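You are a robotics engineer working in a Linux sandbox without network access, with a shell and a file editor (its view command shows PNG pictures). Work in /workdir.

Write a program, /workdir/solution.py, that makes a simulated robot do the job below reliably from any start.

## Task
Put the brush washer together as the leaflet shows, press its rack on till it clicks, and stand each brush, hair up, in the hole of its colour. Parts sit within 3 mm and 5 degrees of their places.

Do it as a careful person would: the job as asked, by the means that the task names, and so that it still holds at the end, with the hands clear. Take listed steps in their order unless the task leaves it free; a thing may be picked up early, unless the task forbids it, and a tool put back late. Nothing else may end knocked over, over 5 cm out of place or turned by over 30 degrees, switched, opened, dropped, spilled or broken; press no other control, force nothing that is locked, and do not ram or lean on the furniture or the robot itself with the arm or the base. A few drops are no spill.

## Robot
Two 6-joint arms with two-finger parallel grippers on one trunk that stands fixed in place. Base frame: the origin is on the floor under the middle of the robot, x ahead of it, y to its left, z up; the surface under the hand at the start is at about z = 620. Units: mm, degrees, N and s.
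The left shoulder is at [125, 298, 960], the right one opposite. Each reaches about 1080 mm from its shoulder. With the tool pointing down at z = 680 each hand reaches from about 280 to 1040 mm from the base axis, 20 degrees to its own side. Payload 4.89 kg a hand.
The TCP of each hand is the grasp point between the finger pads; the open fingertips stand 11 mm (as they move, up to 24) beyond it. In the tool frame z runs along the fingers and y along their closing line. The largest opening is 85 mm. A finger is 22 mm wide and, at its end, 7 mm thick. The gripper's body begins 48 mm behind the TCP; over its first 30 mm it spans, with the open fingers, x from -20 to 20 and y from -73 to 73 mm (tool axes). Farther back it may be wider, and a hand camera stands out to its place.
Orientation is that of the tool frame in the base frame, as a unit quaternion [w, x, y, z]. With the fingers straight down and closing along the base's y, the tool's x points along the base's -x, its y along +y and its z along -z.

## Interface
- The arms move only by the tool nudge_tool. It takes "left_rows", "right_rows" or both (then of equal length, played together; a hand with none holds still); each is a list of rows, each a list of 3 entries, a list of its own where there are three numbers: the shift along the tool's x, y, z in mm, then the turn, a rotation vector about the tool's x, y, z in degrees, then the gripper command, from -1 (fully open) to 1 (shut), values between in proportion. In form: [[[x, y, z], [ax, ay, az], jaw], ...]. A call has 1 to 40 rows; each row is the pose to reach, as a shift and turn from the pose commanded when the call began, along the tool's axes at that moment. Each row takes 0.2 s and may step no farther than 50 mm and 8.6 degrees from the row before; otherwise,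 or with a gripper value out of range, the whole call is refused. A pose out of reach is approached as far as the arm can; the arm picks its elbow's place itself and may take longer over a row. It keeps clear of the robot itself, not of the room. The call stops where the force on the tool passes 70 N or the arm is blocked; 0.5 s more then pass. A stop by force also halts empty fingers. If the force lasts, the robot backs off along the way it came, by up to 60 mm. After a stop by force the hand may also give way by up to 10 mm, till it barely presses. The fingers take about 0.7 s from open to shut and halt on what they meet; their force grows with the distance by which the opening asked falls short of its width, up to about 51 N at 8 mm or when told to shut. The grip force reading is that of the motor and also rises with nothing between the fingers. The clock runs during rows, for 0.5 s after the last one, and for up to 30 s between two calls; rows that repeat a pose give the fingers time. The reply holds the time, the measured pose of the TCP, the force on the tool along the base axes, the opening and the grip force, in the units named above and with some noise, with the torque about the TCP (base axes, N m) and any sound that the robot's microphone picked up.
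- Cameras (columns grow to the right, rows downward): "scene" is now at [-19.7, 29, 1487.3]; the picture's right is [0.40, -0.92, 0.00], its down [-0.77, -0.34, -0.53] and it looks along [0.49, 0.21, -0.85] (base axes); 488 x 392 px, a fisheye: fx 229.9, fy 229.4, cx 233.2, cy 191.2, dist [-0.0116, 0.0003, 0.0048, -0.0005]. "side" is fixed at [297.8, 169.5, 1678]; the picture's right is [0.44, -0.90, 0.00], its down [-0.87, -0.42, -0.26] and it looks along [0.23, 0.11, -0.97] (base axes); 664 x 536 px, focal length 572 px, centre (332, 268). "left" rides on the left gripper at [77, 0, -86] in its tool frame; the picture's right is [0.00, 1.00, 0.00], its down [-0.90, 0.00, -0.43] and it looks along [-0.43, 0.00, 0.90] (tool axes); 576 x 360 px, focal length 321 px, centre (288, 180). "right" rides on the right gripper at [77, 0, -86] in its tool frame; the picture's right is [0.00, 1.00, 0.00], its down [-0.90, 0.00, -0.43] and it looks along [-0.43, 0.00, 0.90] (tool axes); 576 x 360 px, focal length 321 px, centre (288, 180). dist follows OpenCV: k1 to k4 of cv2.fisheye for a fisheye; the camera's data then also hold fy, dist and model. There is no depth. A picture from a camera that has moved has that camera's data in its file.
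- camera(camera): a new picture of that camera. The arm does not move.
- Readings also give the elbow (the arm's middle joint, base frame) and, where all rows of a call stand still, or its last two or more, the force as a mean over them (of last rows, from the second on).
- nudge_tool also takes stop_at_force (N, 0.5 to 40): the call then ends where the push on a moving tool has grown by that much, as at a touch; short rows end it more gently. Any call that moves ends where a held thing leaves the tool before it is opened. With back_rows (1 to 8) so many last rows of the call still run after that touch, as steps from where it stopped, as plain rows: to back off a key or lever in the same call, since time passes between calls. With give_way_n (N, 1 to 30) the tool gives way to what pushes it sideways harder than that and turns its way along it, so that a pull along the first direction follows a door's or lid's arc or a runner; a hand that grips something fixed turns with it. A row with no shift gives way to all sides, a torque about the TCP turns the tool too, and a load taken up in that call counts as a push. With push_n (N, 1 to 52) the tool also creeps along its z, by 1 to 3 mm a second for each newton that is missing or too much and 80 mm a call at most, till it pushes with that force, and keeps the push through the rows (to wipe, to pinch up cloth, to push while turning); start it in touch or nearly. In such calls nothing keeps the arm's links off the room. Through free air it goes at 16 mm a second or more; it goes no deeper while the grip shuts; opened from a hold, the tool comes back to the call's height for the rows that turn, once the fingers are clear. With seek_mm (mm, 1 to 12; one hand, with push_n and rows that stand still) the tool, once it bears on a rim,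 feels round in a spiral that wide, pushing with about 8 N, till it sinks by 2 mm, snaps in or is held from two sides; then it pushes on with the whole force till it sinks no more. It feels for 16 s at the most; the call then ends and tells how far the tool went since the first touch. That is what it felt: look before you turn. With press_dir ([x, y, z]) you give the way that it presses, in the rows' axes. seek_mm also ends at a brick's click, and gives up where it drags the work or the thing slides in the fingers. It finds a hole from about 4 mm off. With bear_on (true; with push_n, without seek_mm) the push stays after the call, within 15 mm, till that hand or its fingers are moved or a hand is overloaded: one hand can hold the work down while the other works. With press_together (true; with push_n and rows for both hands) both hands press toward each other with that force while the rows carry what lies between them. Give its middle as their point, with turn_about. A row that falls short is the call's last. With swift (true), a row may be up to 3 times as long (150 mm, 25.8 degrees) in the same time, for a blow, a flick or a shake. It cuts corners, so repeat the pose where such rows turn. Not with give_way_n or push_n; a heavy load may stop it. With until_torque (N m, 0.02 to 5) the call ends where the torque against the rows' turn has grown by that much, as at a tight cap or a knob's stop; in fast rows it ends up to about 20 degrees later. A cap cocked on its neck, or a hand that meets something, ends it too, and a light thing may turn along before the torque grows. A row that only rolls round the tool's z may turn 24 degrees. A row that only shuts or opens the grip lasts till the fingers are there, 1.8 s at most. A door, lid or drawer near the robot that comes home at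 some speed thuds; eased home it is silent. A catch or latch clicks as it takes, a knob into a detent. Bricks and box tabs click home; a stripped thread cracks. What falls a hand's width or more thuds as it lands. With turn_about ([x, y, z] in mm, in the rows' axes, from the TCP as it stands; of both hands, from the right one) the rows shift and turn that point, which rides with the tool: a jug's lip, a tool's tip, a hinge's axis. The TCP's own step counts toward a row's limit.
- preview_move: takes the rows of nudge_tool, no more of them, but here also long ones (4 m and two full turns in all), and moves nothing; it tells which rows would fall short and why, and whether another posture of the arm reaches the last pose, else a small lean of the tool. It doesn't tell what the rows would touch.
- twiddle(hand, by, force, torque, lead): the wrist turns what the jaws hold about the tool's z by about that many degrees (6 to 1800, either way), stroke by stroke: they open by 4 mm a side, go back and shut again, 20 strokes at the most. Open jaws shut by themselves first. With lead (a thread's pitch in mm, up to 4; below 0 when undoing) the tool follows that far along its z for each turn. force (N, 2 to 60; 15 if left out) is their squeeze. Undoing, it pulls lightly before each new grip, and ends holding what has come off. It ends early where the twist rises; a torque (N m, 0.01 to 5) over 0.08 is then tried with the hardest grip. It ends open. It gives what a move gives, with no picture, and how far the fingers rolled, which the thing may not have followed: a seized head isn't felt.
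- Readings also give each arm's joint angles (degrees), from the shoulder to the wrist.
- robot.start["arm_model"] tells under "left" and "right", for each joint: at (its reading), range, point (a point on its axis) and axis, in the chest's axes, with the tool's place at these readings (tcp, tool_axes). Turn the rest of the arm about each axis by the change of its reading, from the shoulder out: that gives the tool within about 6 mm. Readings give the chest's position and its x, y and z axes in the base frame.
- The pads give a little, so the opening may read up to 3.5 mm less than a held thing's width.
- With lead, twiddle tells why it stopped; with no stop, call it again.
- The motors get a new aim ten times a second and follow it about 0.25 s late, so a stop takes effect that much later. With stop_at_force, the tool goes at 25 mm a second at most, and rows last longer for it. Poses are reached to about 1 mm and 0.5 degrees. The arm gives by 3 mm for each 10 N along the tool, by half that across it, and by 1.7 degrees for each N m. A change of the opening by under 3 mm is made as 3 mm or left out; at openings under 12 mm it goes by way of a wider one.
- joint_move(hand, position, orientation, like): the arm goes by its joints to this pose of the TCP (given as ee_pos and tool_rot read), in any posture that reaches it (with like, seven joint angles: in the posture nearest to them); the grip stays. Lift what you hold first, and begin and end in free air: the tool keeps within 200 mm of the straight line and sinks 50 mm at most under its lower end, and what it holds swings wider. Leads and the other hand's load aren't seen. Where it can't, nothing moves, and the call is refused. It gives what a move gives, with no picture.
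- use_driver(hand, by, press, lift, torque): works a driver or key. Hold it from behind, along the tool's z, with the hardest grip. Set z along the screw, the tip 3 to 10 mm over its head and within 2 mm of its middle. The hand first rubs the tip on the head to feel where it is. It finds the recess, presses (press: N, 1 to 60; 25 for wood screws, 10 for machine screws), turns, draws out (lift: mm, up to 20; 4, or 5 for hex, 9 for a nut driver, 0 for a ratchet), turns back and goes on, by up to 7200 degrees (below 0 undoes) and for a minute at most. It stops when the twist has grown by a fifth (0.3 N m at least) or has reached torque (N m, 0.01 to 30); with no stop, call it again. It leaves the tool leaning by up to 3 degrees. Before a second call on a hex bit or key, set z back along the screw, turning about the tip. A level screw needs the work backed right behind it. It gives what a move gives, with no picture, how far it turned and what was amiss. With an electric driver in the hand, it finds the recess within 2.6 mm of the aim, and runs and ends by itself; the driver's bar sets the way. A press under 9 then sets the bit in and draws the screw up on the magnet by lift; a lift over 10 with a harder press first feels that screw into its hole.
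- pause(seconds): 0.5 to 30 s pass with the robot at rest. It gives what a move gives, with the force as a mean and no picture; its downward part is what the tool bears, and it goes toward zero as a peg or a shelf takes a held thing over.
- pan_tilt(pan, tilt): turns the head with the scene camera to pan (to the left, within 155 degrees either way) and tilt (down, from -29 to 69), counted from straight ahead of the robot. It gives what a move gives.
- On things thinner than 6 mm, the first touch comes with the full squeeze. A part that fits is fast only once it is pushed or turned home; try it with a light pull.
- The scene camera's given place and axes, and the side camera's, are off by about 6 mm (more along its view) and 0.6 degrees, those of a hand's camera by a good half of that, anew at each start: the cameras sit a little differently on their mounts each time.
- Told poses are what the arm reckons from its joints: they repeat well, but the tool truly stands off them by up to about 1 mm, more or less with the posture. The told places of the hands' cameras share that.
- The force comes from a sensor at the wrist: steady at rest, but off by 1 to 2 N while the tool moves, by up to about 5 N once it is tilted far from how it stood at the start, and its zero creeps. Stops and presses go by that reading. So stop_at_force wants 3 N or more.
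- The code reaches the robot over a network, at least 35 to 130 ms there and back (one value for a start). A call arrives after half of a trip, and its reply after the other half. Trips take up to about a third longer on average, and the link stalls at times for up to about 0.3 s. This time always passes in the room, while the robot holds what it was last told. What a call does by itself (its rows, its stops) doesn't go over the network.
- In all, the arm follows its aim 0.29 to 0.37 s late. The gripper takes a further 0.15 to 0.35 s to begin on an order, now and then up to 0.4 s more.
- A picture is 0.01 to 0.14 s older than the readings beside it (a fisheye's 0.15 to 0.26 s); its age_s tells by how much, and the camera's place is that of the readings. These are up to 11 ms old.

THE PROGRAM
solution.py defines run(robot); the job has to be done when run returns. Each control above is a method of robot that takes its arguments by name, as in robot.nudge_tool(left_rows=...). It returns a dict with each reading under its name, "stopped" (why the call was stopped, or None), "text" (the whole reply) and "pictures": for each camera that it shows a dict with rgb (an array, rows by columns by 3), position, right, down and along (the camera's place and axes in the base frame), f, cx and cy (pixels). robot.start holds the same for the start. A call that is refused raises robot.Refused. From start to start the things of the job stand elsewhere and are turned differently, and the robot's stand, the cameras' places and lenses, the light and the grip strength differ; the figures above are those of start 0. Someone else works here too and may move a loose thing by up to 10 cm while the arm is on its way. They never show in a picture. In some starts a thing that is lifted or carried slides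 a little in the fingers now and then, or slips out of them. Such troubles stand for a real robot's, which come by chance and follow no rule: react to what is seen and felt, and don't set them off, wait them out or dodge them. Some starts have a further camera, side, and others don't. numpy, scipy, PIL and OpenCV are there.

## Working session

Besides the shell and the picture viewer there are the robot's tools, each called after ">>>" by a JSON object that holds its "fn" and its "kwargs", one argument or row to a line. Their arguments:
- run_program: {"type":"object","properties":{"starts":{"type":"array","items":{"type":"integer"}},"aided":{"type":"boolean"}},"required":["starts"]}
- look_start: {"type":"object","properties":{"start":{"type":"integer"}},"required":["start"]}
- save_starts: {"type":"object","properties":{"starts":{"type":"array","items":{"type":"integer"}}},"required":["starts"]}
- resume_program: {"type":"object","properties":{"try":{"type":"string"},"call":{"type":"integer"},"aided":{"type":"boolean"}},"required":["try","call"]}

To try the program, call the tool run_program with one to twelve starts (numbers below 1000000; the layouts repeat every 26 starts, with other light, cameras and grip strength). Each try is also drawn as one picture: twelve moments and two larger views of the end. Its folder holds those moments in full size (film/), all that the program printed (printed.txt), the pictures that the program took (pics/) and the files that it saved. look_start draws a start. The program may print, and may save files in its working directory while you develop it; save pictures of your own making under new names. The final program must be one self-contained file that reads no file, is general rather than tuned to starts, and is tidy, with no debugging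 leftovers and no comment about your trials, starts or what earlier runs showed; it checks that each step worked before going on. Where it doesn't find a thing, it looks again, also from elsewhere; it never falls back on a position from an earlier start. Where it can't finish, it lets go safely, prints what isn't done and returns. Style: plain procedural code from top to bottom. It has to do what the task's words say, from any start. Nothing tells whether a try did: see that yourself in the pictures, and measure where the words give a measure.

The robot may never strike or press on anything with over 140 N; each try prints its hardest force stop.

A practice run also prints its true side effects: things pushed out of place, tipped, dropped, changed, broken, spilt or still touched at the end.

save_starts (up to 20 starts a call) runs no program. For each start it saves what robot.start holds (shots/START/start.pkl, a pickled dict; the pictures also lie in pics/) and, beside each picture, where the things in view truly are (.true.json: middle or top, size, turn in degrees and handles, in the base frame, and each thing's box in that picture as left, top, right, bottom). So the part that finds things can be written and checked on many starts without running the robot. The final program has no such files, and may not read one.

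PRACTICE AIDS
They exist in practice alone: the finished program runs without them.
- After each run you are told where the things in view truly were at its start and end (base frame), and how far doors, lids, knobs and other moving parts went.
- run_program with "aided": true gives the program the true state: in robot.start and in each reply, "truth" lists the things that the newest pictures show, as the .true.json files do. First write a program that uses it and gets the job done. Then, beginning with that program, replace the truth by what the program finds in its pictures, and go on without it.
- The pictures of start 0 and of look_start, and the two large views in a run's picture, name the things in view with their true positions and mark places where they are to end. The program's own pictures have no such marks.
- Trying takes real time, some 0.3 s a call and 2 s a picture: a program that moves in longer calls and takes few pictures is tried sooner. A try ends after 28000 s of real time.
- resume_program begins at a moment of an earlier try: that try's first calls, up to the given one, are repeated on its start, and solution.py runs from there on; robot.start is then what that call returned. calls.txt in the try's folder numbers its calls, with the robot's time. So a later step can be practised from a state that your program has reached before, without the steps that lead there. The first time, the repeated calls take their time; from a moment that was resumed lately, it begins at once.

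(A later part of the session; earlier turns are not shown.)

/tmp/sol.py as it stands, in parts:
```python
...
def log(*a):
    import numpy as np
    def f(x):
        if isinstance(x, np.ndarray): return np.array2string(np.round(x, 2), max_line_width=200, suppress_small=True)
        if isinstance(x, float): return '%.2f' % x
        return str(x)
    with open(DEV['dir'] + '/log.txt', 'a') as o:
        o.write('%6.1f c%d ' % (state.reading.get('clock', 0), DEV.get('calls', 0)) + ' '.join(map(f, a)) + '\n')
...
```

```bash
cd /workdir; grep -v "  fit \|snap \|look " runs/017_start1/log.txt | sed -n '/===== scrub/,$p' | cut -c1-230 | grep -v "nudge.* {} " | head -150
```

```text
 367.6 c134 ===== scrub plate
 367.6 c134 seated? scrub plate [ 54.92 320.76  -6.95   0.36  -0.29   0.1 ]
 379.0 c138 spot []
 379.0 c138 inspect scrub plate 1 0.95 [ 25.87 375.72  -0.57   0.14  -0.1   -0.01]
 395.4 c142 spot []
 395.4 c142 inspect scrub plate 2 0.98 [ 25.97 375.65  -0.29   0.45  -0.1   -0.  ]
 395.4 c142 seated? scrub plate [ 54.22 320.66  -5.81   0.43   0.09   0.11]
 395.4 c142 pick scrub plate right 5.40 [  -0.     21.78   61.37 -106.65 -106.65  -34.65] 46
 406.7 c148 nudge right 10 {'stop_at_force': 6} off 0.40 0.30 [ 1.2 -0.2 -0.4] 46.10 [ 39.  90.  18. 132.  63. 136.] 
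 408.7 c149 nudge right 6 {'stop_at_force': 4} off 0.70 0.30 [ 1.5 -0.2 -0.4] 46.10 [ 40.  91.  15. 131.  63. 136.] 
 408.7 c149 arrived [-0.41  0.6  -0.18 -0.24  0.05 -0.05]
 413.6 c151 nudge right 11 {'stop_at_force': 30} off 0.60 0.30 [ 0.9 -0.1 -1.1] 28.10 [ 40.  85.  20. 130.  63. 136.] 
 413.6 c151 goal scrub plate 0 0.81 0
 416.1 c152 TROUBLE the scrub plate slipped out of the fingers
 420.1 c155 spot [('scr', 0.97), ('scr', 0.96), ('scr', 0.84)]
 432.2 c159 spot []
 432.2 c159 inspect scrub plate 1 0.96 [ 25.53 375.09   0.1   -0.16   0.65  -0.08]
 441.7 c162 spot []
 441.7 c162 inspect scrub plate 2 0.97 [ 25.97 375.27  -0.51  -0.1    0.12  -0.  ]
 441.7 c162 seated? scrub plate [ 54.22 320.27  -6.03  -0.12   0.31   0.11]
 441.7 c162 pick scrub plate right 5.63 [  -0.     18.84   55.41 -106.65 -106.65  -34.65] 46
 465.4 c169 nudge right 10 {'stop_at_force': 6} off 0.40 0.10 [1.4 0.5 0.5] 46.10 [ 39.  90.  19. 133.  63. 136.] 
 467.4 c170 nudge right 6 {'stop_at_force': 4} off 0.80 0.30 [ 0.9  0.2 -0.2] 46.10 [ 39.  91.  17. 132.  63. 136.] 
 467.4 c170 arrived [-0.28  0.51 -0.5   0.01 -0.02  0.3 ]
 471.9 c172 nudge right 10 {'stop_at_force': 30} off 0.70 0.10 [ 1.1  0.3 -1.5] 28.10 [ 39.  85.  21. 131.  63. 136.] 
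 471.9 c172 goal scrub plate 0 0.74 0
 484.1 c179 hold scrub plate [ 0.21  0.14  0.88  0.06  0.12 -0.19]
 484.1 c179 offset [  1.92   1.53 103.46  -0.13  -0.23   0.31]
 487.9 c181 nudge right 7 {'stop_at_force': 6} off 0.80 0.30 [ 1.   0.1 -0.7] 28.10 [ 21.  46.  98. 159.  57. 115.] 
 489.1 c184 hold scrub plate [ 0.01 -0.17  0.27 -0.03  0.18 -0.1 ]
 489.1 c184 offset [-0.1   0.54 73.12  0.2  -0.3  -0.01]
 491.5 c185 nudge right 5 {'stop_at_force': 4} off 0.70 0.40 [ 0.8 -0.1 -0.5] 28.10 [ 21.  47.  98. 160.  57. 115.] 
 491.5 c185 offset [-0.03  0.45 67.42  0.2  -0.3  -0.01]
 494.3 c186 nudge right 10 {'stop_at_force': 4} off 0.40 0.40 [ 0.7  0.  -0.2] 28.10 [ 21.  48.  98. 160.  57. 115.] 
 498.1 c187 nudge right 15 {'stop_at_force': 10} off 0.60 0.20 [ 1.3  0.4 -0.8] 28.10 [ 21.  54.  96. 166.  57. 115.] 
 498.1 c187 down [-0.03 -0.3   3.02  0.2  -0.3  -0.01]
 500.8 c188 nudge right 11 {'stop_at_force': 6} off 4.20 0.40 [1.  0.  0.6] 28.10 [ 21.  55.  96. 165.  57. 115.] stopped in row 10 (right hand): the force on the tool changed by as much as was asked; the commanded pose now lies o
 500.8 c188 seated [-0.2  -0.11  0.13  0.17  0.19  0.06]
 506.8 c194 seated? scrub plate [-0.38  0.47  1.02  0.43  0.06 -0.29]
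 506.8 c194 ===== comb
 506.8 c194 seated? comb [ 127.67 -184.53  -61.65   -0.14    0.41   62.84]
 518.7 c198 spot []
 518.7 c198 inspect comb 1 0.96 [-155.9   226.98    0.51    0.74   -0.64 -116.63]
 529.0 c201 spot []
 529.0 c201 inspect comb 2 0.93 [-155.96  226.79    0.19    0.45   -0.26 -116.67]
 529.0 c201 seated? comb [ 126.88 -182.64  -58.24    0.22    0.25   63.25]
 529.0 c201 pick comb right 3.11 [ -0.     0.    30.48 180.     0.     0.  ] 26
 542.2 c207 nudge right 10 {'stop_at_force': 6} off 0.30 0.20 [-0.1 -0.4  0.5] 25.90 [ 47.  60.  72. 132.  90. -16.] 
 544.2 c208 nudge right 6 {'stop_at_force': 4} off 0.30 0.30 [ 0.2 -0.2  0.6] 25.90 [ 47.  61.  72. 132.  90. -16.] 
 544.2 c208 arrived [-0.18  0.12  0.2  -0.15 -0.09  0.25]
 548.9 c210 nudge right 10 {'stop_at_force': 30} off 0.50 0.10 [ 0.  -0.2 -0.8] 7.90 [ 47.  56.  72. 128.  90. -16.] 
 548.9 c210 goal comb 0 0.70 1
 584.4 c219 hold comb [-0.13  0.13  0.35 -0.12 -0.22 -0.11]
 584.4 c219 offset [-1.19  0.93 50.26 -0.25  0.46  0.34]
 588.3 c221 nudge right 7 {'stop_at_force': 6} off 0.40 0.40 [-0.2  0.   0. ] 7.90 [ 30.  48.  84. 132.  90.  30.] 
 589.4 c224 hold comb [ 0.32  0.09 -0.6  -0.06  0.21  0.05]
 589.4 c224 offset [ 0.4  -0.49 17.67  0.21 -0.58 -0.16]
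 591.6 c225 nudge right 4 {'stop_at_force': 4} off 0.50 0.30 [-0.2  0.2 -0.4] 7.90 [ 30.  48.  85. 133.  90.  30.] 
 591.6 c225 offset [ 0.28  0.24 14.16 -0.14  0.23 -0.16]
 594.5 c226 nudge right 11 {'stop_at_force': 4} off 0.60 0.20 [-0.8  0.6 -0.4] 7.90 [ 30.  49.  84. 134.  90.  30.] 
 595.7 c227 nudge right 2 {'stop_at_force': 10} off 0.20 0.30 [-0.4  0.  -0.2] 7.90 [ 30.  50.  84. 134.  90.  30.] 
 595.7 c227 down [-0.01 -0.23  2.56 -0.14  0.23 -0.16]
 598.0 c228 nudge right 10 {'stop_at_force': 6} off 4.30 0.30 [-0.3 -0.3  0.2] 7.90 [ 30.  50.  84. 134.  90.  30.] stopped in row 9 (right hand): the force on the tool changed by as much as was asked; the commanded pose now lies 
 598.0 c228 seated [ 0.33 -0.23  0.36 -0.14 -0.23 -0.16]
 604.3 c234 seated? comb [-0.12 -0.4  -0.27 -0.74  0.03  0.22]
 604.3 c234 ===== rack
 604.3 c234 seated? rack [321.99  82.2    9.19  39.03 104.7   96.65]
 640.8 c241 spot []
 640.8 c241 inspect rack 1 0.78 [ 166.08 -321.4    17.72   86.81   39.84   31.69]
 681.8 c246 spot []
 681.8 c246 inspect rack 2 0.85 [ 166.08 -321.04   17.66   86.87   39.79   31.74]
 720.9 c250 spot []
 720.9 c250 inspect rack 3 0.89 [ 165.75 -321.07   17.58   86.85   39.78   31.75]
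 720.9 c250 seated? rack [321.93  81.2   11.04  39.18 105.13  95.77]
 720.9 c250 pick rack right 16.23 [-4.43  6.1  31.   86.76 28.19 28.19] 80
 764.7 c257 nudge right 10 {'stop_at_force': 6} off 0.30 0.20 [ 0.7 -0.9  0.8] 79.70 [-14.  60.  89. 164.  61. 126.] 
 766.7 c258 nudge right 6 {'stop_at_force': 4} off 0.70 0.40 [ 0.8 -0.5  0.4] 79.70 [-14.  61.  88. 164.  61. 125.] 
 766.7 c258 arrived [-0.18 -0.45 -0.52  0.17  0.02 -0.3 ]
 771.5 c260 nudge right 10 {'stop_at_force': 30} off 0.20 0.20 [ 1.2 -0.7 -1. ] 61.90 [-14.  55.  90. 160.  61. 125.] 
 771.5 c261 hold rack [ 0.14  0.2   0.46 -0.02  0.33  0.17]
 771.5 c261 goal rack 1 10.98 [ 156.   -275.     75.   -127.28    0.    127.28]
 798.3 c266 hold rack [ 0.29  0.01  0.32  0.06 -0.3  -0.03]
 801.7 c268 nudge right 7 {'stop_at_force': 5} off 0.70 0.10 [ 1.7  0.3 -1.1] 61.90 [ -16.   56.   85.  121.   39. -116.] 
 804.7 c269 nudge right 25 {'stop_at_force': 4} off 11.70 0.30 [1.1 0.  0.9] 61.90 [ -16.   56.   85.  121.   39. -116.] stopped in row 12 (right hand): the force on the tool changed by as much as was asked; the commanded pose now
 804.7 c269 stood [ 0.2   0.31 -0.04  0.01  0.24  0.11]
 809.7 c272 seated? rack [276.17  71.46  68.25  69.6   69.41 -69.1 ]
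 815.9 c275 spot []
 815.9 c275 inspect rack 1 0.98 [ 156.52 -273.42   75.48    0.29  -90.35   -0.39]
 826.4 c278 spot []
 826.4 c278 inspect rack 2 0.84 [ 156.19 -273.54   75.53 -127.37   -0.17  127.09]
 826.4 c278 seated? rack [274.41  71.6   68.99  69.38  69.52 -69.3 ]
 826.4 c278 pick rack right 8.88 [  2.23   0.    63.64 171.19   0.    55.62] 52
 850.6 c284 nudge right 10 {'stop_at_force': 6} off 0.20 0.20 [ 0.  -2.1  1.4] 52.30 [  1.  62. 112. 229.  91.   1.] 
 852.6 c285 nudge right 6 {'stop_at_force': 4} off 0.20 0.20 [ 0.6 -2.   1.4] 52.30 [  1.  63. 112. 228.  91.   1.] 
 852.6 c285 arrived [-0.15  0.01 -0.01  0.1   0.11  0.14]
 857.4 c287 nudge right 10 {'stop_at_force': 30} off 0.50 0.10 [ 0.4 -2.2  0.1] 34.10 [  1.  55. 115. 224.  91.   1.] 
 857.4 c288 hold rack [-0.14  0.25  0.22  0.04 -0.   -0.08]
 857.4 c288 goal rack 0 1.68 0
 876.4 c296 hold rack [-0.07  0.05  0.09 -0.05 -0.04  0.04]
 876.4 c296 offset [ 1.34  0.14 46.29 -0.05  0.16 -0.13]
 881.3 c298 nudge right 7 {'stop_at_force': 6} off 0.20 0.20 [-1.4 -1.1 -0.4] 34.10 [ 32.  71.  42.  93. 120. -53.] 
 882.4 c301 hold rack [-0.05 -0.04  0.04  0.02  0.09  0.01]
 882.4 c301 offset [-0.24 -0.25 12.62  0.16  0.12  0.29]
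 885.7 c302 nudge right 3 {'stop_at_force': 4} off 0.50 0.30 [-1.3 -0.6 -0.4] 34.10 [ 32.  71.  42.  93. 120. -53.] 
 885.7 c302 offset [-0.04 -0.26  9.82  0.16  0.12  0.29]
 888.5 c303 nudge right 10 {'stop_at_force': 4} off 0.50 0.30 [-1.1 -0.6 -0.3] 34.10 [ 32.  72.  42.  93. 120. -53.] 
 888.5 c303 down [-0.26 -0.13  2.82  0.18 -0.06  0.21]
 890.4 c304 nudge right 10 {'stop_at_force': 6} off 6.40 0.20 [-1.9 -1.3  2.1] 34.10 [ 32.  72.  42.  93. 120. -53.] stopped in row 7 (right hand): the force on the tool changed by as much as was asked; the commanded pose now lies
 890.4 c304 seated [-0.56 -0.14  2.52  0.    0.12  0.24]
 896.4 c310 seated? rack [-0.87 -0.31  2.55 -0.12  0.57 -0.07]
 917.6 c315 nudge right 18 {'stop_at_force': 5} off 2.50 0.20 [-0.4 -0.8  5.1] 0.00 [ 23.  56.  70. 127.  90.  23.] 
 917.6 c315 touch [-0.53 -0.25  2.58 -0.13 -0.11  0.13]
 920.4 c316 nudge right 10 {'push_n': 15, 'press_dir': [0.0059838264690324, -0.0080117676587379, 0.9999500014499583]} off 1.60 0.20 [-1.5 -3.1 14.2] 0.00 [ 23.  56.  70. 127.  90.  23.] 
 920.4 c316 pressed [-0.73 -0.05  2.78 -0.02 -0.22  0.13]
 923.2 c317 nudge right 10 {'push_n': 30, 'press_dir': [0.007987768354717716, -0.006015825541059312, 0.9999500014499583]} off 1.10 0.10 [-6.1 -5.5 29.7] 0.00 [ 23.  56.  70. 127.  90.  23.] heard: snap
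 923.2 c317 pressed [-0.62 -0.26  3.88 -0.02 -0.11  0.13]
 925.4 c318 seated? rack [ 0.  0.  0. -0.  0.  0.]
 925.4 c318 ===== red brush
 925.4 c318 seated? red brush [-213.23 -322.93   -1.97    0.15   90.      0.24]
 931.0 c321 spot []
 931.0 c321 inspect red brush 1 1.00 [-124.61 -272.23    6.1    -0.31   88.72    0.31]
 941.5 c324 spot []
 941.5 c324 inspect red brush 2 0.92 [-125.7  -270.17   18.7    -0.19   90.56    0.24]
 941.5 c324 seated? red brush [-209.68 -323.88    4.13   -0.03   90.92    0.43]
 941.5 c324 pick red brush right 6.65 [ -9.55   0.   104.55   0.   135.     0.  ] 28.50
 959.8 c331 nudge right 10 {'stop_at_force': 6} off 0.70 0.20 [-0.9  1.  -0.6] 28.80 [ 1. 61. 70. 86. 89.  1.] 
 961.8 c332 nudge right 6 {'stop_at_force': 4} off 0.50 0.20 [-0.5  0.9 -0.7] 28.80 [ 1. 61. 71. 87. 89.  1.] 
 961.8 c332 arrived [-0.12  0.05 -0.52 -0.15 -0.07 -0.  ]
 966.7 c334 nudge right 11 {'stop_at_force': 30} off 0.40 0.00 [-0.7  0.7 -1.1] 10.30 [ 1. 57. 72. 83. 89.  1.] 
 966.7 c334 goal red brush 0 0.80 0
 982.3 c342 hold red brush [ 0.17  0.1   0.55 -0.03  0.35  0.03]
 982.3 c342 offset [-0.47  1.51 92.22 -0.16  0.59  0.53]
 986.7 c344 nudge right 7 {'stop_at_force': 6} off 0.40 0.10 [ 0.3 -1.8  1. ] 10.30 [ 33.  52.  89. 181. 114.  25.] 
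 987.9 c347 hold red brush [-0.51 -0.05  0.02 -0.02 -0.57  0.03]
 987.9 c347 offset [ 1.9   0.29 59.45 -0.03 -0.48 -0.16]
 990.3 c348 nudge right 3 {'stop_at_force': 4} off 0.70 0.30 [ 0.8 -1.8  1. ] 10.30 [ 33.  52.  89. 181. 113.  25.] 
 990.3 c348 offset [-0.46  0.16 56.46  0.12  0.03 -0.22]
 993.0 c349 nudge right 10 {'stop_at_force': 4} off 0.30 0.30 [ 0.5 -1.4  1.2] 10.30 [ 33.  53.  89. 182. 113.  25.] 
 996.2 c350 nudge right 12 {'stop_at_force': 10} off 0.30 0.20 [ 0.7 -1.9  1.3] 10.30 [ 33.  58.  88. 186. 113.  25.] 
 996.2 c350 down [-0.39  0.48  2.66  0.12  0.03 -0.22]
 999.1 c351 nudge right 10 {'stop_at_force': 6} off 3.20 0.10 [ 0.4 -1.8  2.2] 10.30 [ 33.  59.  87. 186. 113.  25.] stopped in row 10 (right hand): the force on the tool changed by as much as was asked; the commanded pose now lie
 999.1 c351 seated [-0.21  0.49 -0.64  0.12  0.03 -0.22]
1005.1 c357 seated? red brush [ 3.18 -1.65  0.21 -0.18 -0.85 -0.33]
1005.1 c357 ===== yellow brush
1005.1 c357 seated? yellow brush [-209.56 -206.87   -3.81   -0.1    90.53    0.18]
1014.3 c361 spot []
1014.3 c361 inspect yellow brush 1 1.00 [-131.76 -213.98  -12.34   55.12   58.4    78.62]
1027.6 c364 spot []
1027.6 c364 inspect yellow brush 2 0.93 [-130.51 -208.45   19.85    0.16   90.      0.06]
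1027.6 c364 seated? yellow brush [-212.53 -209.18    5.84    0.21   90.39   -0.12]
```

View /workdir/runs/017_start1/film.png

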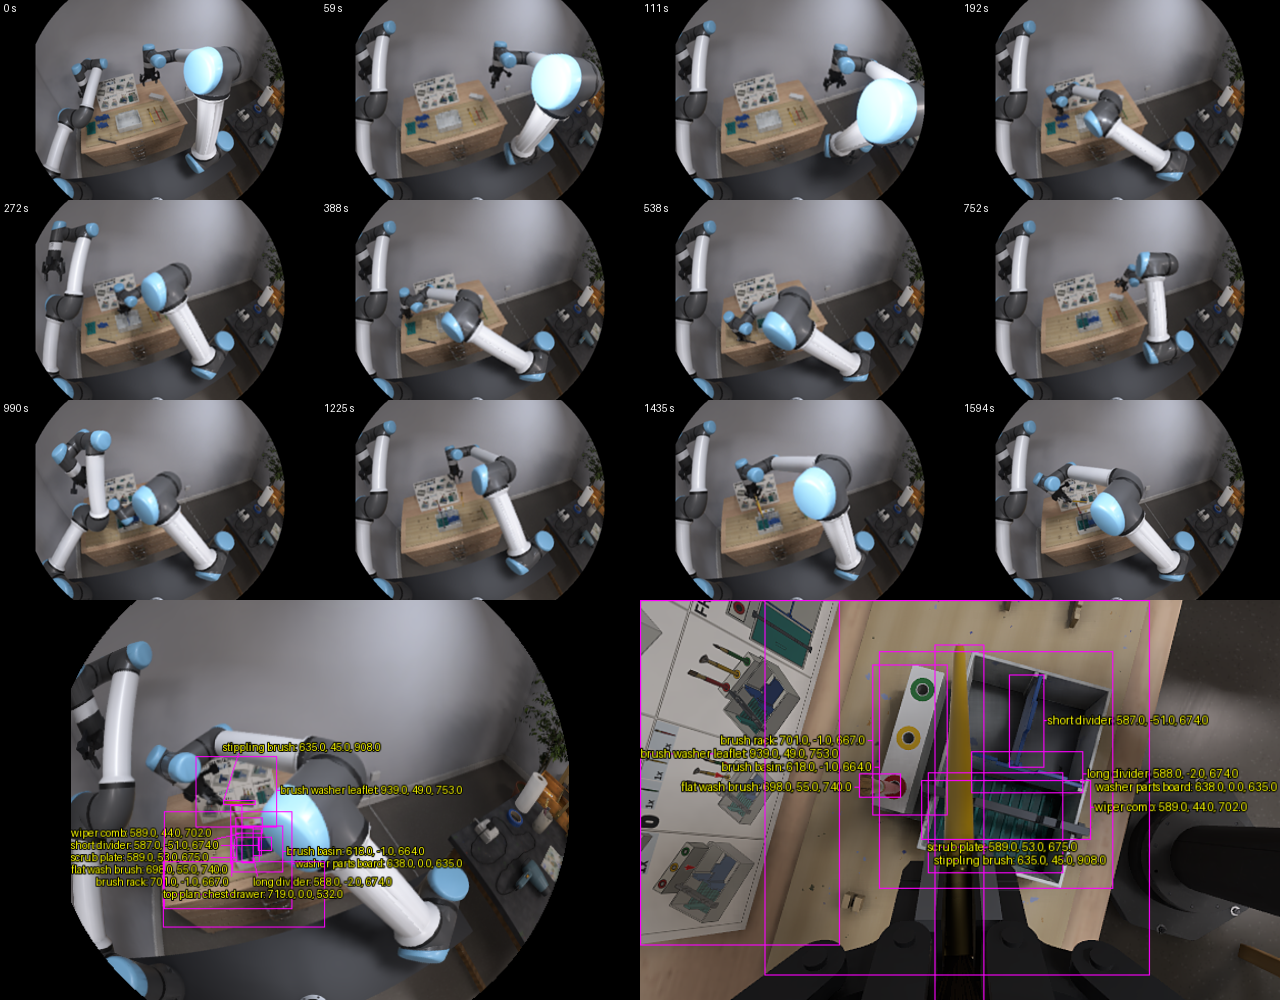

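```bash
cd /workdir; cat > dev/lg.sh <<'EOF'
#!/bin/bash
# usage: lg.sh run from [count]
grep -v "  fit \|snap [lrs]\|look \|spot \[\]" /workdir/runs/$1/log.txt | sed -n "/$2/,\$p" | grep -v "nudge.* {} .*[0-9.]\] $" | sed -E "s/\[ *-?[0-9]+\. +-?[0-9]+\. +-?[0-9]+\. +-?[0-9]+\. +-?[0-9]+\. +-?[0-9]+\.\] //; s/\{'stop_at_force': ([0-9]+)\}/F\1/; s/'press_dir': \[[^]]*\]//; s/ \(right hand\)| \(left hand\)//; s/: the force on the tool changed by as much as was asked.*//; s/ +/ /g" | cut -c1-${4:-200} | head -${3:-60}
EOF
chmod +x dev/lg.sh; dev/lg.sh 017_start1 "===== yellow" 70 330
```

```text
1005.1 c357 ===== yellow brush
1005.1 c357 seated? yellow brush [-209.56 -206.87 -3.81 -0.1 90.53 0.18]
1014.3 c361 inspect yellow brush 1 1.00 [-131.76 -213.98 -12.34 55.12 58.4 78.62]
1027.6 c364 inspect yellow brush 2 0.93 [-130.51 -208.45 19.85 0.16 90. 0.06]
1027.6 c364 seated? yellow brush [-212.53 -209.18 5.84 0.21 90.39 -0.12]
1027.6 c364 pick yellow brush right 6.14 [ -9.55 0. 104.55 0. 135. 0. ] 28.50
1044.7 c370 nudge right 10 F6 off 0.70 0.30 [-0.5 0.3 -0.4] 28.10 
1046.7 c371 nudge right 6 F4 off 0.30 0.40 [-0.3 0.6 -0.3] 28.10 
1046.7 c371 arrived [ 0.01 0.28 0.13 -0.23 0.13 -0.34]
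1051.6 c373 nudge right 11 F30 off 0.60 0.20 [-0.7 0.5 -0.7] 10.30 
1051.6 c373 goal yellow brush 0 0.80 0
1067.6 c381 hold yellow brush [-6.99 0.13 -7.42 -0.05 0.11 0.05]
1067.6 c381 offset [ -0.91 1.18 104.28 -0.04 0.07 -0.2 ]
1072.3 c383 nudge right 9 F6 off 0.20 0.30 [ 0.5 -2.2 1.4] 10.30 
1073.4 c386 hold yellow brush [ 0.07 -0.01 -0.48 0. -0.16 0.01]
1073.4 c386 offset [-0.53 -0.63 60.18 -0.03 -0.08 0.33]
1076.2 c387 nudge right 4 F4 off 0.40 0.20 [ 0.5 -1.5 1.4] 10.30 
1076.2 c387 offset [-0.25 -0.18 57.18 -0.06 -0.08 -0.18]
1079.1 c388 nudge right 11 F4 off 0.50 0.20 [ 0.5 -1.8 0.9] 10.30 
1082.5 c389 nudge right 12 F10 off 2.60 0.30 [-0.4 -2.6 6.7] 10.30 
1082.5 c389 down [ 0.68 0.58 5.39 -0.02 -0.18 -0.29]
1084.3 c390 nudge right 14 F6 off 11.10 0.30 [ 0.8 -1.8 2.2] 10.30 stopped in row 6
1084.3 c390 seated [ 0.83 0.45 5.41 -0.17 -0.33 -0.23]
1085.4 c393 hold yellow brush [-0.13 0.08 0.04 -0.02 -0.19 0.02]
1085.4 c393 offset [ 2.37 0.3 5.38 -0.2 -0.61 -0.36]
1085.4 c393 TROUBLE the yellow brush did not go in
1088.8 c394 nudge right 9 F25 off 0.40 0.00 [ 0.5 -1.9 0.8] 10.30 
1088.8 c394 goal yellow brush 0 4.86 2
1104.7 c402 hold yellow brush [-1.15 -0.06 -0.01 0.13 0.44 -0.12]
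1104.7 c402 offset [ 0.06 1.12 95. 0.12 0.36 0.31]
1108.9 c404 nudge right 7 F6 off 0.40 0.40 [ 1.3 -0.8 0.2] 10.30 
1110.0 c407 hold yellow brush [ 0.56 0.04 0.77 -0.05 -0.05 0.04]
1110.0 c407 offset [ 0.28 0.11 59.01 0.37 -0.13 -0.12]
1112.4 c408 nudge right 2 F4 off 0.40 0.40 [ 1.2 -0.9 0.7] 10.30 
1112.4 c408 offset [ 0.32 0.26 57.01 0.37 -0.13 -0.12]
1115.2 c409 nudge right 10 F4 off 0.10 0.20 [ 1.1 -1. 0.6] 10.30 
1118.3 c410 nudge right 12 F10 off 2.80 0.10 [ 0.7 -0.3 4.9] 10.30 
1118.3 c410 down [ 0.28 0. 5.8 -0.05 -0.05 -0.02]
1120.0 c411 nudge right 14 F6 off 9.70 0.30 [ 1.1 -0.7 1. ] 10.30 stopped in row 5
1120.0 c411 seated [ 0.15 -0.06 5.72 0.17 -0.18 -0.03]
1121.2 c414 hold yellow brush [-2.91 -0.11 -5.84 0.02 3.32 -0.02]
1121.2 c414 offset [-7.23 0.46 10.87 -0.08 3.48 0.13]
1121.2 c414 TROUBLE the yellow brush did not go in
1124.8 c415 nudge right 9 F25 off 1.00 0.10 [ 1.2 -1. -0.4] 10.30 
1124.8 c415 goal yellow brush 0 4.87 4
1139.5 c423 hold yellow brush [-1.72 0.22 0.99 0.08 -1.68 -0.11]
1139.5 c423 offset [ 8.64 4.19 93.03 0.16 -1.79 0.48]
1143.8 c425 nudge right 7 F6 off 4.80 0.20 [0.8 0.3 0.8] 10.30 stopped in row 7
1143.8 c425 TROUBLE the yellow brush touched something over its place
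1161.0 c430 hold yellow brush [-0.02 -0.05 -0.39 -0.05 0.21 0.06]
1164.5 c432 nudge right 8 F5 off 9.00 0.30 [ 0.8 -1.7 2.3] 10.30 stopped in row 8
1164.5 c432 stood [ 1.04 -0.17 14.03 0.11 -0.18 0.24]
1169.4 c435 seated? yellow brush [ 38.83 -174.3 -4.22 -0.54 0.43 -0.01]
1176.2 c438 inspect yellow brush 1 0.86 [ 129.44 -175.84 13.72 -0.23 2.49 -0.22]
1188.9 c442 inspect yellow brush 2 0.72 [ 128.86 -176.36 24.84 -0.75 -0.92 9.51]
1211.5 c447 inspect yellow brush 3 0.67 [ 128.8 -176.08 20.65 -0.4 -1.04 -8.24]
1211.5 c447 seated? yellow brush [-123.43 129.95 2.34 0.19 0.7 4.86]
1211.5 c447 pick yellow brush right 2.99 [ -3.86 0. 132.57 0. 153. 0. ] 28.50
1243.9 c455 nudge right 10 F6 off 0.50 0.30 [ 0.1 0.1 -0.1] 28.10 
1245.9 c456 nudge right 6 F4 off 0.90 0.30 [ 0.2 0.2 -0.3] 28.10 
1245.9 c456 arrived [-0.64 0.58 -0.19 0.03 -0.21 -0.18]
1250.8 c458 nudge right 11 F30 off 0.40 0.30 [-0.1 0.3 -0.9] 10.80 
1250.8 c458 goal yellow brush 0 0.90 0
1290.2 c468 hold yellow brush [ 2.53 0.01 2.73 -0.3 4.07 0.21]
1290.2 c468 offset [-12.76 0.72 92.1 0.22 4.14 0.06]
1294.6 c470 nudge right 7 F6 off 0.60 0.20 [ 0. -1.4 1. ] 10.80 
1295.7 c473 hold yellow brush [-0.36 -0.15 -0.72 -0.08 0.11 0.05]
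1295.7 c473 offset [ 0.19 -0.03 60.86 0.03 0.06 0.09]
1298.5 c474 nudge right 4 F4 off 0.70 0.10 [ 0.4 -1.6 1.1] 10.80 
1298.5 c474 offset [ 0.45 -0.12 57.05 0.03 0.06 0.09]
```

```bash
cd /workdir; dev/lg.sh 017_start1 "^1298.5 c474 off" 14 330; grep "  fit " runs/017_start1/log.txt | grep "c36[0-9] \|c38[0-9] \|c393 " | cut -c1-190 | tail -32; cat dev/mont.py
```

```text
1298.5 c474 offset [ 0.45 -0.12 57.05 0.03 0.06 0.09]
1301.2 c475 nudge right 10 F4 off 0.70 0.10 [ 0.3 -1.5 1. ] 10.80 
1304.3 c476 nudge right 12 F10 off 11.80 0.20 [ 1. -1.1 1.8] 10.80 stopped in row 12
1304.3 c476 down [ 0.97 0.59 14.97 0.14 -0.05 0.12]
1306.4 c477 nudge right 28 F6 off 19.00 0.20 [ 1.3 -1.4 1.9] 10.80 stopped in row 7
1306.4 c477 seated [-0.01 0.75 14.98 0. -0.05 0.2 ]
1307.5 c480 hold yellow brush [-0.82 0.2 1. 0.13 -0.27 -0.08]
1307.5 c480 offset [ 1.89 0.57 14.14 -0.04 -0.17 0.21]
1307.5 c480 TROUBLE the yellow brush did not go in
1307.5 c480 goal yellow brush 0 1.65 0
1365.2 c492 TROUBLE the rack was not where it had been
1427.1 c509 TROUBLE the basin was not found
1469.0 c524 TROUBLE the basin was not found
1510.4 c539 TROUBLE the basin was not found
1067.6 c381   fit 270 yellow brush 2 share 0.34 w 23 x [-3.36  0.49  6.56 -0.11 -9.1   0.25] at [688.53   1.82 728.97   0.11  20.48   0.01]
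1067.6 c381   fit 271 yellow brush 2 share 0.45 w 27 x [-6.35 -0.    5.88 -0.06 -6.41  0.06] at [740.42   0.99 718.14  -0.06  -6.82   0.07]
1067.6 c381   fit 272 yellow brush 2 share 0.48 w 25 x [-4.36  0.13  1.8   0.08 -2.15 -0.05] at [753.09   0.76 725.33  -0.23 -17.57   0.07]
1067.6 c381   fit 273 yellow brush 2 share 0.41 w 27 x [-3.42 -0.15  1.74  0.18 -5.91 -0.29] at [707.    -0.15 716.86  -0.5    8.68   0.08]
1067.6 c381   fit 274 yellow brush 2 share 0.44 w 24 x [-2.11  0.11  6.6   0.06  8.01 -0.01] at [758.69   0.81 724.34  -0.2  -22.41   0.07]
1067.6 c381   fit 275 yellow brush 2 share 0.32 w 21 x [-2.54 -0.49  0.24  0.15 -3.9  -0.31] at [674.15  -0.51 723.67  -0.51  25.68   0.06]
1073.4 c386   fit 276 rack 2 share 0.80 w 76 x [-0.55  0.13  0.31  0.    0.03 -0.02] at [718.76   0.43 638.03   0.29  -0.31 -89.76]
1073.4 c386   fit 277 yellow brush 2 share 0.62 w 22 x [ 0.13 -0.05 -0.49  0.   -0.16  0.01] at [717.68   0.11 706.07  -0.04  -0.46   0.57]
1073.4 c386   fit 278 yellow brush 2 share 0.62 w 20 x [-0.04 -0.08  2.72  0.01  1.79 -0.01] at [716.88   0.05 703.65  -0.07   1.48   0.57]
1073.4 c386   fit 279 yellow brush 2 share 0.50 w 19 x [-3.46 -0.03 -7.7   0.   12.28  0.  ] at [719.28   0.16 714.24  -0.03  -3.02   0.57]
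1073.4 c386   fit 280 yellow brush 2 share 0.60 w 22 x [  1.76   0.01   6.     0.03 -12.43  -0.05] at [716.65   0.06 699.97  -0.11   2.27   0.58]
1073.4 c386   fit 281 yellow brush 2 share 0.35 w 20 x [ 7.82  0.05  2.84  0.14 13.58 -0.04] at [740.63   0.2  704.81  -0.1  -16.73   0.56]
1073.4 c386   fit 282 yellow brush 2 share 0.46 w 24 x [ -9.45   0.     4.47  -0.13 -12.25   0.47] at [698.49   0.77 710.9    0.34  17.45   0.41]
1073.4 c386   fit 283 yellow brush 2 share 0.61 w 21 x [-4.27 -0.06 -6.27  0.07 -1.52 -0.07] at [719.23  -0.08 701.53  -0.13  -1.83   0.57]
1073.4 c386   fit 284 yellow brush 2 share 0.56 w 20 x [-6.15 -0.08 -7.3   0.03 11.77 -0.01] at [719.85   0.04 704.25  -0.06  -3.54   0.57]
1073.4 c386   fit 285 yellow brush 2 share 0.62 w 22 x [ -7.46  -0.24  -6.55  -0.03 -12.4    0.09] at [716.75   0.07 703.64   0.04   2.3    0.54]
1073.4 c386   fit 286 yellow brush 2 share 0.36 w 20 x [ 2.39  0.17  4.04  0.35 10.51 -0.1 ] at [747.75  -0.05 698.08  -0.3  -19.8    0.5 ]
1073.4 c386   fit 287 yellow brush 2 share 0.48 w 22 x [-1.5  -0.86  0.83  0.2   3.49 -0.44] at [665.22  -2.12 704.61  -0.7   33.17   0.55]
1073.4 c386   fit 288 yellow brush 2 share 0.57 w 20 x [-10.2   -0.17 -12.33   0.02  -2.03  -0.01] at [720.46  -0.04 698.13  -0.05  -2.34   0.57]
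1073.4 c386   fit 289 yellow brush 2 share 0.42 w 16 x [-3.4   0.01 -1.68  0.06  3.69 -0.03] at [735.8    0.19 689.16  -0.05 -11.62   0.58]
1073.4 c386   fit 290 yellow brush 2 share 0.49 w 23 x [-1.91 -0.31 -0.41  0.28 -2.62 -0.43] at [699.62  -1.44 683.59  -0.62  12.06   0.59]
1073.4 c386   fit 291 yellow brush 2 share 0.39 w 21 x [-5.13  0.39  4.83  0.62  8.74 -0.16] at [754.77  -0.38 692.24  -0.56 -21.57   0.43]
1073.4 c386   fit 292 yellow brush 2 share 0.48 w 18 x [-0.41 -0.7  -4.45  0.24 -2.12 -0.57] at [670.72  -2.29 691.65  -0.8   27.57   0.59]
1085.4 c393   fit 293 rack 2 share 0.80 w 57 x [ 0.38 -0.17  0.26 -0.09  0.05  0.14] at [718.5    0.42 638.19   0.26  -0.2  -89.62]
1085.4 c393   fit 294 yellow brush 2 share 0.62 w 6 x [-0.1   0.03  0.03 -0.02 -0.19  0.02] at [720.76   0.9  651.53  -0.16  -0.91   0.02]
1085.4 c393   fit 295 yellow brush 2 share 0.68 w 2 x [ 0.62 -0.01 -0.33 -0.01 -1.55  0.01] at [722.21   0.84 651.54  -0.17  -2.27   0.02]
1085.4 c393   fit 296 yellow brush 2 share 0.58 w 6 x [ 1.08  0.38 -3.93 -0.16 -3.82  0.24] at [698.4    1.69 653.28   0.11  10.46  -0.04]
1085.4 c393   fit 297 yellow brush 2 share 0.40 w 11 x [-1.26 -0.08  2.15 -0.04 -3.06  0.15] at [679.17   1.01 656.52  -0.03  26.22  -0.11]
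1085.4 c393   fit 298 yellow brush 2 share 0.51 w 5 x [ 0.89 -0.51 -3.21  0.08 -3.32 -0.07] at [698.93   0.07 641.02  -0.29  10.96  -0.04]
1085.4 c393   fit 299 yellow brush 2 share 0.62 w 12 x [-4.73 -0.06  7.18 -0.19 -6.46  0.73] at [691.83   2.07 641.71   0.55  22.82  -0.25]
1085.4 c393   fit 300 yellow brush 2 share 0.65 w 8 x [-4.07  0.44  0.48 -0.09 -1.94  0.07] at [702.89   1.4  630.21  -0.07  12.34  -0.  ]
1085.4 c393   fit 301 yellow brush 2 share 0.53 w 9 x [ 0.94  0.72  0.25 -0.12  1.01  0.11] at [669.68   1.77 634.89  -0.03  30.29  -0.03]
import cv2, numpy as np, sys
def mont(files,cols,out,scale=1.0):
    ims=[cv2.imread(f) if isinstance(f,str) else f for f in files]
    ims=[cv2.resize(i,None,fx=scale,fy=scale,interpolation=cv2.INTER_AREA if scale<1 else cv2.INTER_CUBIC) for i in ims]
    h=max(i.shape[0] for i in ims); w=max(i.shape[1] for i in ims)
    rows=(len(ims)+cols-1)//cols
    M=np.zeros((rows*h,cols*w,3),np.uint8)
    for k,i in enumerate(ims):
        M[k//cols*h:k//cols*h+i.shape[0],k%cols*w:k%cols*w+i.shape[1]]=i
    cv2.imwrite(out,M)
if __name__=='__main__':
    mont(sys.argv[4:],int(sys.argv[1]),sys.argv[3],float(sys.argv[2]))
```

```bash
cd /workdir; dev/lg.sh 017_start0 "===== red" 60 230 | grep -v "^[0-9. ]*c[0-9]* nudge.*[0-9] $"; echo; dev/lg.sh 017_start7 "===== red" 90 230 | grep -v "^[0-9. ]*c[0-9]* nudge.*[0-9] $"
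```

```text
 829.2 c296 ===== red brush
 829.2 c296 seated? red brush [-203.92 -323.48 -2.34 0.04 90.67 -0.11]
 835.5 c299 inspect red brush 1 0.98 [-120.32 -272.12 14.31 0.36 92.01 -0.35]
 845.6 c302 inspect red brush 2 0.95 [-122.03 -272.5 14.69 0.28 91.07 -0.24]
 845.6 c302 seated? red brush [-205.39 -324.54 0.95 0.21 91.44 -0.28]
 845.6 c302 pick red brush right 8.23 [-16.62 0. 111.06 0. 135. 0. ] 28.50
 873.5 c311 arrived [-0.01 -0.25 0.09 0.14 -0.43 0.14]
 878.2 c313 goal red brush 0 0.74 0
 899.7 c321 hold red brush [ 0.14 -0.15 -10.01 -0.06 -1.11 0.09]
 899.7 c321 offset [ -4.26 -0.83 101.31 0.06 -0.97 0.1 ]
 905.1 c326 hold red brush [ 0.59 0.07 0.43 0.05 -0.16 -0.06]
 905.1 c326 offset [ 0.34 0.59 58.92 0. -0.03 -0.01]
 907.1 c327 offset [ 0.54 0.79 58.02 0. -0.03 -0.01]
 913.1 c329 nudge right 12 F10 off 8.60 0.20 [-1.8 -1.1 0.3] 10.80 stopped in row 12
 913.1 c329 down [ 0.03 0.13 11.34 0.05 -0.13 -0.11]
 915.0 c330 nudge right 22 F6 off 15.30 0.20 [-2. -1.4 0.3] 10.80 stopped in row 7
 915.0 c330 seated [-0.08 0.03 11.36 -0.06 -0.24 -0.16]
 916.0 c333 hold red brush [ 4.61 -0.16 5.32 0.21 -0.46 -0.2 ]
 916.0 c333 offset [ 1.08 -0.71 4.35 -0.33 -0.78 0.02]
 916.0 c333 TROUBLE the red brush did not go in
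 918.6 c334 goal red brush 0 0.78 0
 941.4 c342 TROUBLE the rack was not where it had been
 990.6 c357 TROUBLE the basin was not found
1029.8 c372 TROUBLE the basin was not found
1074.7 c387 TROUBLE the basin was not found
1113.8 c402 TROUBLE the basin was not found
1158.7 c417 TROUBLE the basin was not found
1197.8 c432 TROUBLE the basin was not found
1242.6 c447 TROUBLE the basin was not found
1281.9 c462 TROUBLE the basin was not found

1058.7 c359 ===== red brush
1058.7 c359 seated? red brush [-215.48 -322.32 -0.85 -0.19 90.05 0.16]
1064.6 c362 inspect red brush 1 0.98 [-122.28 -273.91 -0.59 -0.3 88.34 0.3 ]
1074.7 c365 inspect red brush 2 0.92 [-121.23 -271.66 16.17 0.22 91.03 -0.38]
1074.7 c365 seated? red brush [-206.84 -325.39 2.43 0.26 91.15 -0.29]
1074.7 c365 pick red brush right 11.85 [-16.58 0. 108.45 0. 126. 0. ] 28.50
1097.9 c374 arrived [-0.3 0.18 0.01 -0.21 0.28 -0.01]
1102.5 c376 goal red brush 0 4.73 2
1121.8 c384 hold red brush [ 1.3 0.38 -2.73 0.1 -1.27 -0.16]
1121.8 c384 offset [-2.93 0.67 94.35 -0.12 -1.07 0.17]
1126.9 c389 hold red brush [-0.29 -0.1 -1.6 -0.04 -0.07 0.08]
1126.9 c389 offset [-0.46 0.92 62.19 0.56 -0.04 -0.05]
1129.8 c390 offset [ 0.17 0.17 57.48 0.08 -0.06 -0. ]
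1135.8 c392 down [ 0.27 0.09 7.13 -0.05 -0.28 -0. ]
1137.9 c393 nudge right 16 F6 off 14.10 0.30 [ 1.8 -2.6 1.4] 10.80 stopped in row 7
1137.9 c393 seated [ 0.32 -0.2 7.15 -0.1 -0.37 -0.03]
1138.9 c396 hold red brush [-0.35 0.1 -0.28 0.08 -1.06 -0.11]
1138.9 c396 offset [ 1.98 -0.2 7.12 -0.11 -1.29 0.1 ]
1138.9 c396 TROUBLE the red brush did not go in
1141.8 c397 goal red brush 0 4.79 2
1157.8 c405 hold red brush [-0.81 0.01 -1.08 -0.01 0.83 0.03]
1157.8 c405 offset [-2.22 0.77 95.9 0.31 1.35 0.37]
1163.1 c410 hold red brush [ 0.82 -0.02 0.61 -0.02 0.21 0.04]
1163.1 c410 offset [-0.52 -0.24 58.04 -0.13 0.45 -0.34]
1165.2 c411 offset [-0.11 -0.17 56.5 0.22 0.13 0.07]
1171.0 c413 down [-0.29 0.64 7.64 0.19 -0.03 0.23]
1173.1 c414 nudge right 17 F6 off 14.80 0.30 [ 2. -2.3 1. ] 10.80 stopped in row 8
1173.1 c414 seated [ 0.13 0.66 7.65 0.28 -0.08 0.27]
1174.1 c417 hold red brush [-0.7 -0.04 0.09 -0. -0.58 0.01]
1174.1 c417 offset [ 2.08 1.16 7.86 0.23 -0.57 0.13]
1174.1 c417 TROUBLE the red brush did not go in
1177.0 c418 goal red brush 0 4.78 2
1200.3 c427 hold red brush [-0.51 -0.03 -0.94 -0.01 0.89 0.03]
1200.3 c427 offset [-2.65 0.44 95.31 -0.02 1.21 -0.21]
1204.9 c432 hold red brush [ 2.52 -0.05 1.88 -0.03 0.24 0.06]
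1204.9 c432 offset [-1.1 -0.42 56.54 0. 0.42 -0.4 ]
1208.8 c437 hold red brush [-1.1 0.23 -0.45 0.09 -0.2 -0.13]
1208.8 c437 offset [ 0.97 -0.54 60.81 -0.46 -0.19 0.16]
1211.5 c438 offset [ 0.44 0.1 57.11 0.25 -0.18 0.23]
1217.5 c440 down [ 0.09 0.78 7.06 -0.08 -0.34 -0.16]
1219.4 c441 nudge right 16 F6 off 14.10 0.30 [ 2.3 -2.6 1.4] 10.80 stopped in row 7
1219.4 c441 seated [-0.14 0.73 7.04 -0.14 -0.25 -0.25]
1220.5 c444 hold red brush [-0.5 -0.01 -0.09 0.06 -1.08 -0.07]
1220.5 c444 offset [ 1.72 0.22 7.44 -0.31 -1.29 -0.31]
1220.5 c444 TROUBLE the red brush did not go in
1234.3 c449 hold red brush [ 17.93 -0.35 22.25 -0.07 -23.14 0.06]
1238.4 c451 nudge right 8 F5 off 18.20 0.30 [ 4. -1.9 0.6] 10.80 stopped in row 6
1238.4 c451 stood [ 1.03 0.05 23.15 0.05 0.09 0.3 ]
1243.2 c454 seated? red brush [ -78.94 -219.28 8.32 -0.21 -0.72 0.03]
1246.0 c457 inspect red brush 1 0.69 [ 143.4 -166.65 17.8 1.13 -5.1 30.08]
1258.2 c461 inspect red brush 2 0.67 [ 135.99 -170.63 23.05 -5.07 -1.45 -152.51]
1276.9 c465 spot [('yel', 0.57), ('yel', 0.56)]
1276.9 c465 inspect red brush 3 0.70 [ 134.11 -171.54 24.78 -1.21 4.95 29.66]
1276.9 c465 seated? red brush [ -72.38 -220.05 9.6 0.42 5.74 -1.49]
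1276.9 c465 pick red brush right 2.22 [ -3.86 0. 117.57 0. 153. 0. ] 28.50
1299.1 c473 arrived [-0.1 -0.47 -0.24 0.15 0.08 -0.11]
1303.8 c475 goal red brush 0 0.79 0
1319.2 c482 TROUBLE the rack was not where it had been
1347.7 c490 spot [('bas', 0.58)]
1368.4 c497 TROUBLE the basin was not found
1389.4 c504 spot [('bas', 0.58)]
1399.7 c508 spot [('bas', 0.63), ('bas', 0.61), ('bas', 0.61)]
1411.5 c512 TROUBLE the basin was not found
1432.8 c519 spot [('bas', 0.59)]
1443.0 c523 spot [('bas', 0.63), ('bas', 0.61), ('bas', 0.6)]
1454.8 c527 TROUBLE the basin was not found
1475.8 c534 spot [('bas', 0.59)]
1485.6 c538 spot [('bas', 0.63), ('bas', 0.61), ('bas', 0.6)]
```

```bash
cd /workdir; r=runs/017_start1; grep "  fit " $r/log.txt | grep "c364 \|c369 \|c381 " | cut -c1-170 | grep yellow | head -12; ls $r | grep -c pkl; python3 dev/mont.py 1 0.8 /tmp/a.png $r/f$(grep "  fit " $r/log.txt | grep "c364 " | grep yellow | head -1 | awk '{print $4}').jpg $r/f$(grep "  fit " $r/log.txt | grep "c381 " | grep yellow | head -1 | awk '{print $4}').jpg $r/f277.jpg
```

```text
1027.6 c364   fit 256 yellow brush 2 share 0.93 w 54 x [ 5.74  0.42  3.44  0.58 17.14 -2.92] at [ 506.67 -209.28  650.56    0.16   90.      0.05]
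1027.6 c364   fit 257 yellow brush 2 share 0.63 w 52 x [ 2.15 -3.66 13.64 -0.73 -9.29 -3.74] at [ 643.08 -210.66  658.74   -0.44  -97.85   -1.02]
1067.6 c381   fit 260 yellow brush 2 share 0.56 w 23 x [-0.54  0.   -0.19  0.01  0.17 -0.01] at [717.46   0.82 740.32  -0.16  -0.25   0.06]
1067.6 c381   fit 261 yellow brush 2 share 0.63 w 20 x [-6.9  -0.03 -7.45 -0.05  0.11  0.05] at [716.88   0.96 749.95  -0.08  -0.31   0.06]
1067.6 c381   fit 262 yellow brush 2 share 0.55 w 22 x [-0.36  0.05 -5.51  0.05  7.16 -0.03] at [728.     0.81 746.33  -0.2   -8.26   0.07]
1067.6 c381   fit 263 yellow brush 2 share 0.57 w 22 x [-9.33 -0.11  0.13 -0.08 -9.37  0.15] at [713.88   1.04 745.87   0.01   5.22   0.03]
1067.6 c381   fit 264 yellow brush 2 share 0.46 w 18 x [-4.13 -0.52 -1.07  0.58  5.94 -0.13] at [761.33  -0.68 756.75  -0.71 -24.48  -0.09]
1067.6 c381   fit 265 yellow brush 2 share 0.34 w 23 x [-1.87 -0.29  2.56  0.18 -7.54 -0.6 ] at [680.    -0.61 743.37  -0.77  22.04   0.18]
1067.6 c381   fit 266 yellow brush 2 share 0.55 w 23 x [-9.87 -0.02 -7.56  0.02  0.68 -0.02] at [717.71   0.76 740.04  -0.18   0.27   0.06]
1067.6 c381   fit 267 yellow brush 2 share 0.46 w 22 x [-1.76  0.18  2.98  0.09  1.58 -0.06] at [744.49   0.82 732.21  -0.24 -13.84   0.07]
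1067.6 c381   fit 268 yellow brush 2 share 0.39 w 29 x [ 0.87 -0.18  4.8   0.12 -8.11 -0.18] at [709.42   0.16 723.48  -0.37   6.47   0.07]
1067.6 c381   fit 269 yellow brush 2 share 0.45 w 22 x [ 0.96  0.13  2.21  0.05 12.02 -0.02] at [747.63   0.89 734.1   -0.19 -18.4    0.07]
141
```

View /tmp/a.png

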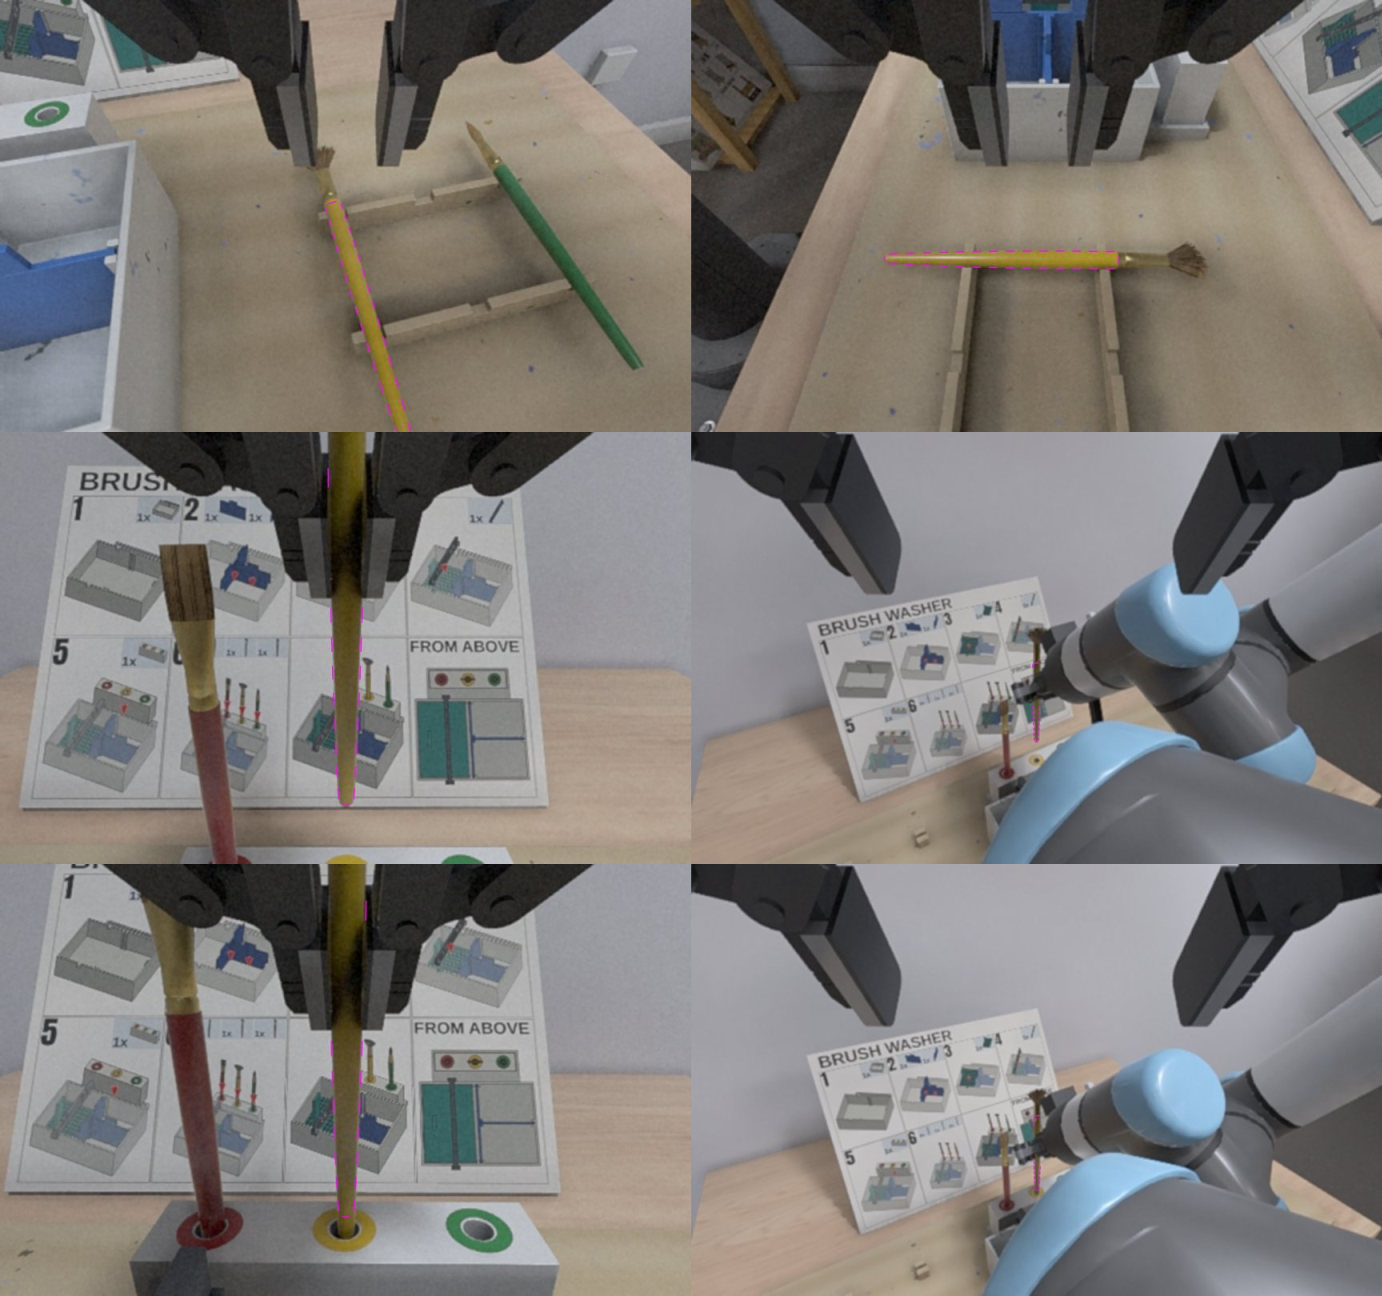

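```bash
cd /workdir; f(){ grep "  fit " runs/$1/log.txt | grep " $2 " | grep "$3" | head -1 | awk -v r=$1 '{printf "runs/%s/f%03d.jpg", r, $4}'; }; python3 dev/mont.py 1 0.8 /tmp/a.png $(f 017_start0 c302 red) $(f 017_start7 c365 red) $(f 017_start0 c326 red)
```

```text
(no output)
```

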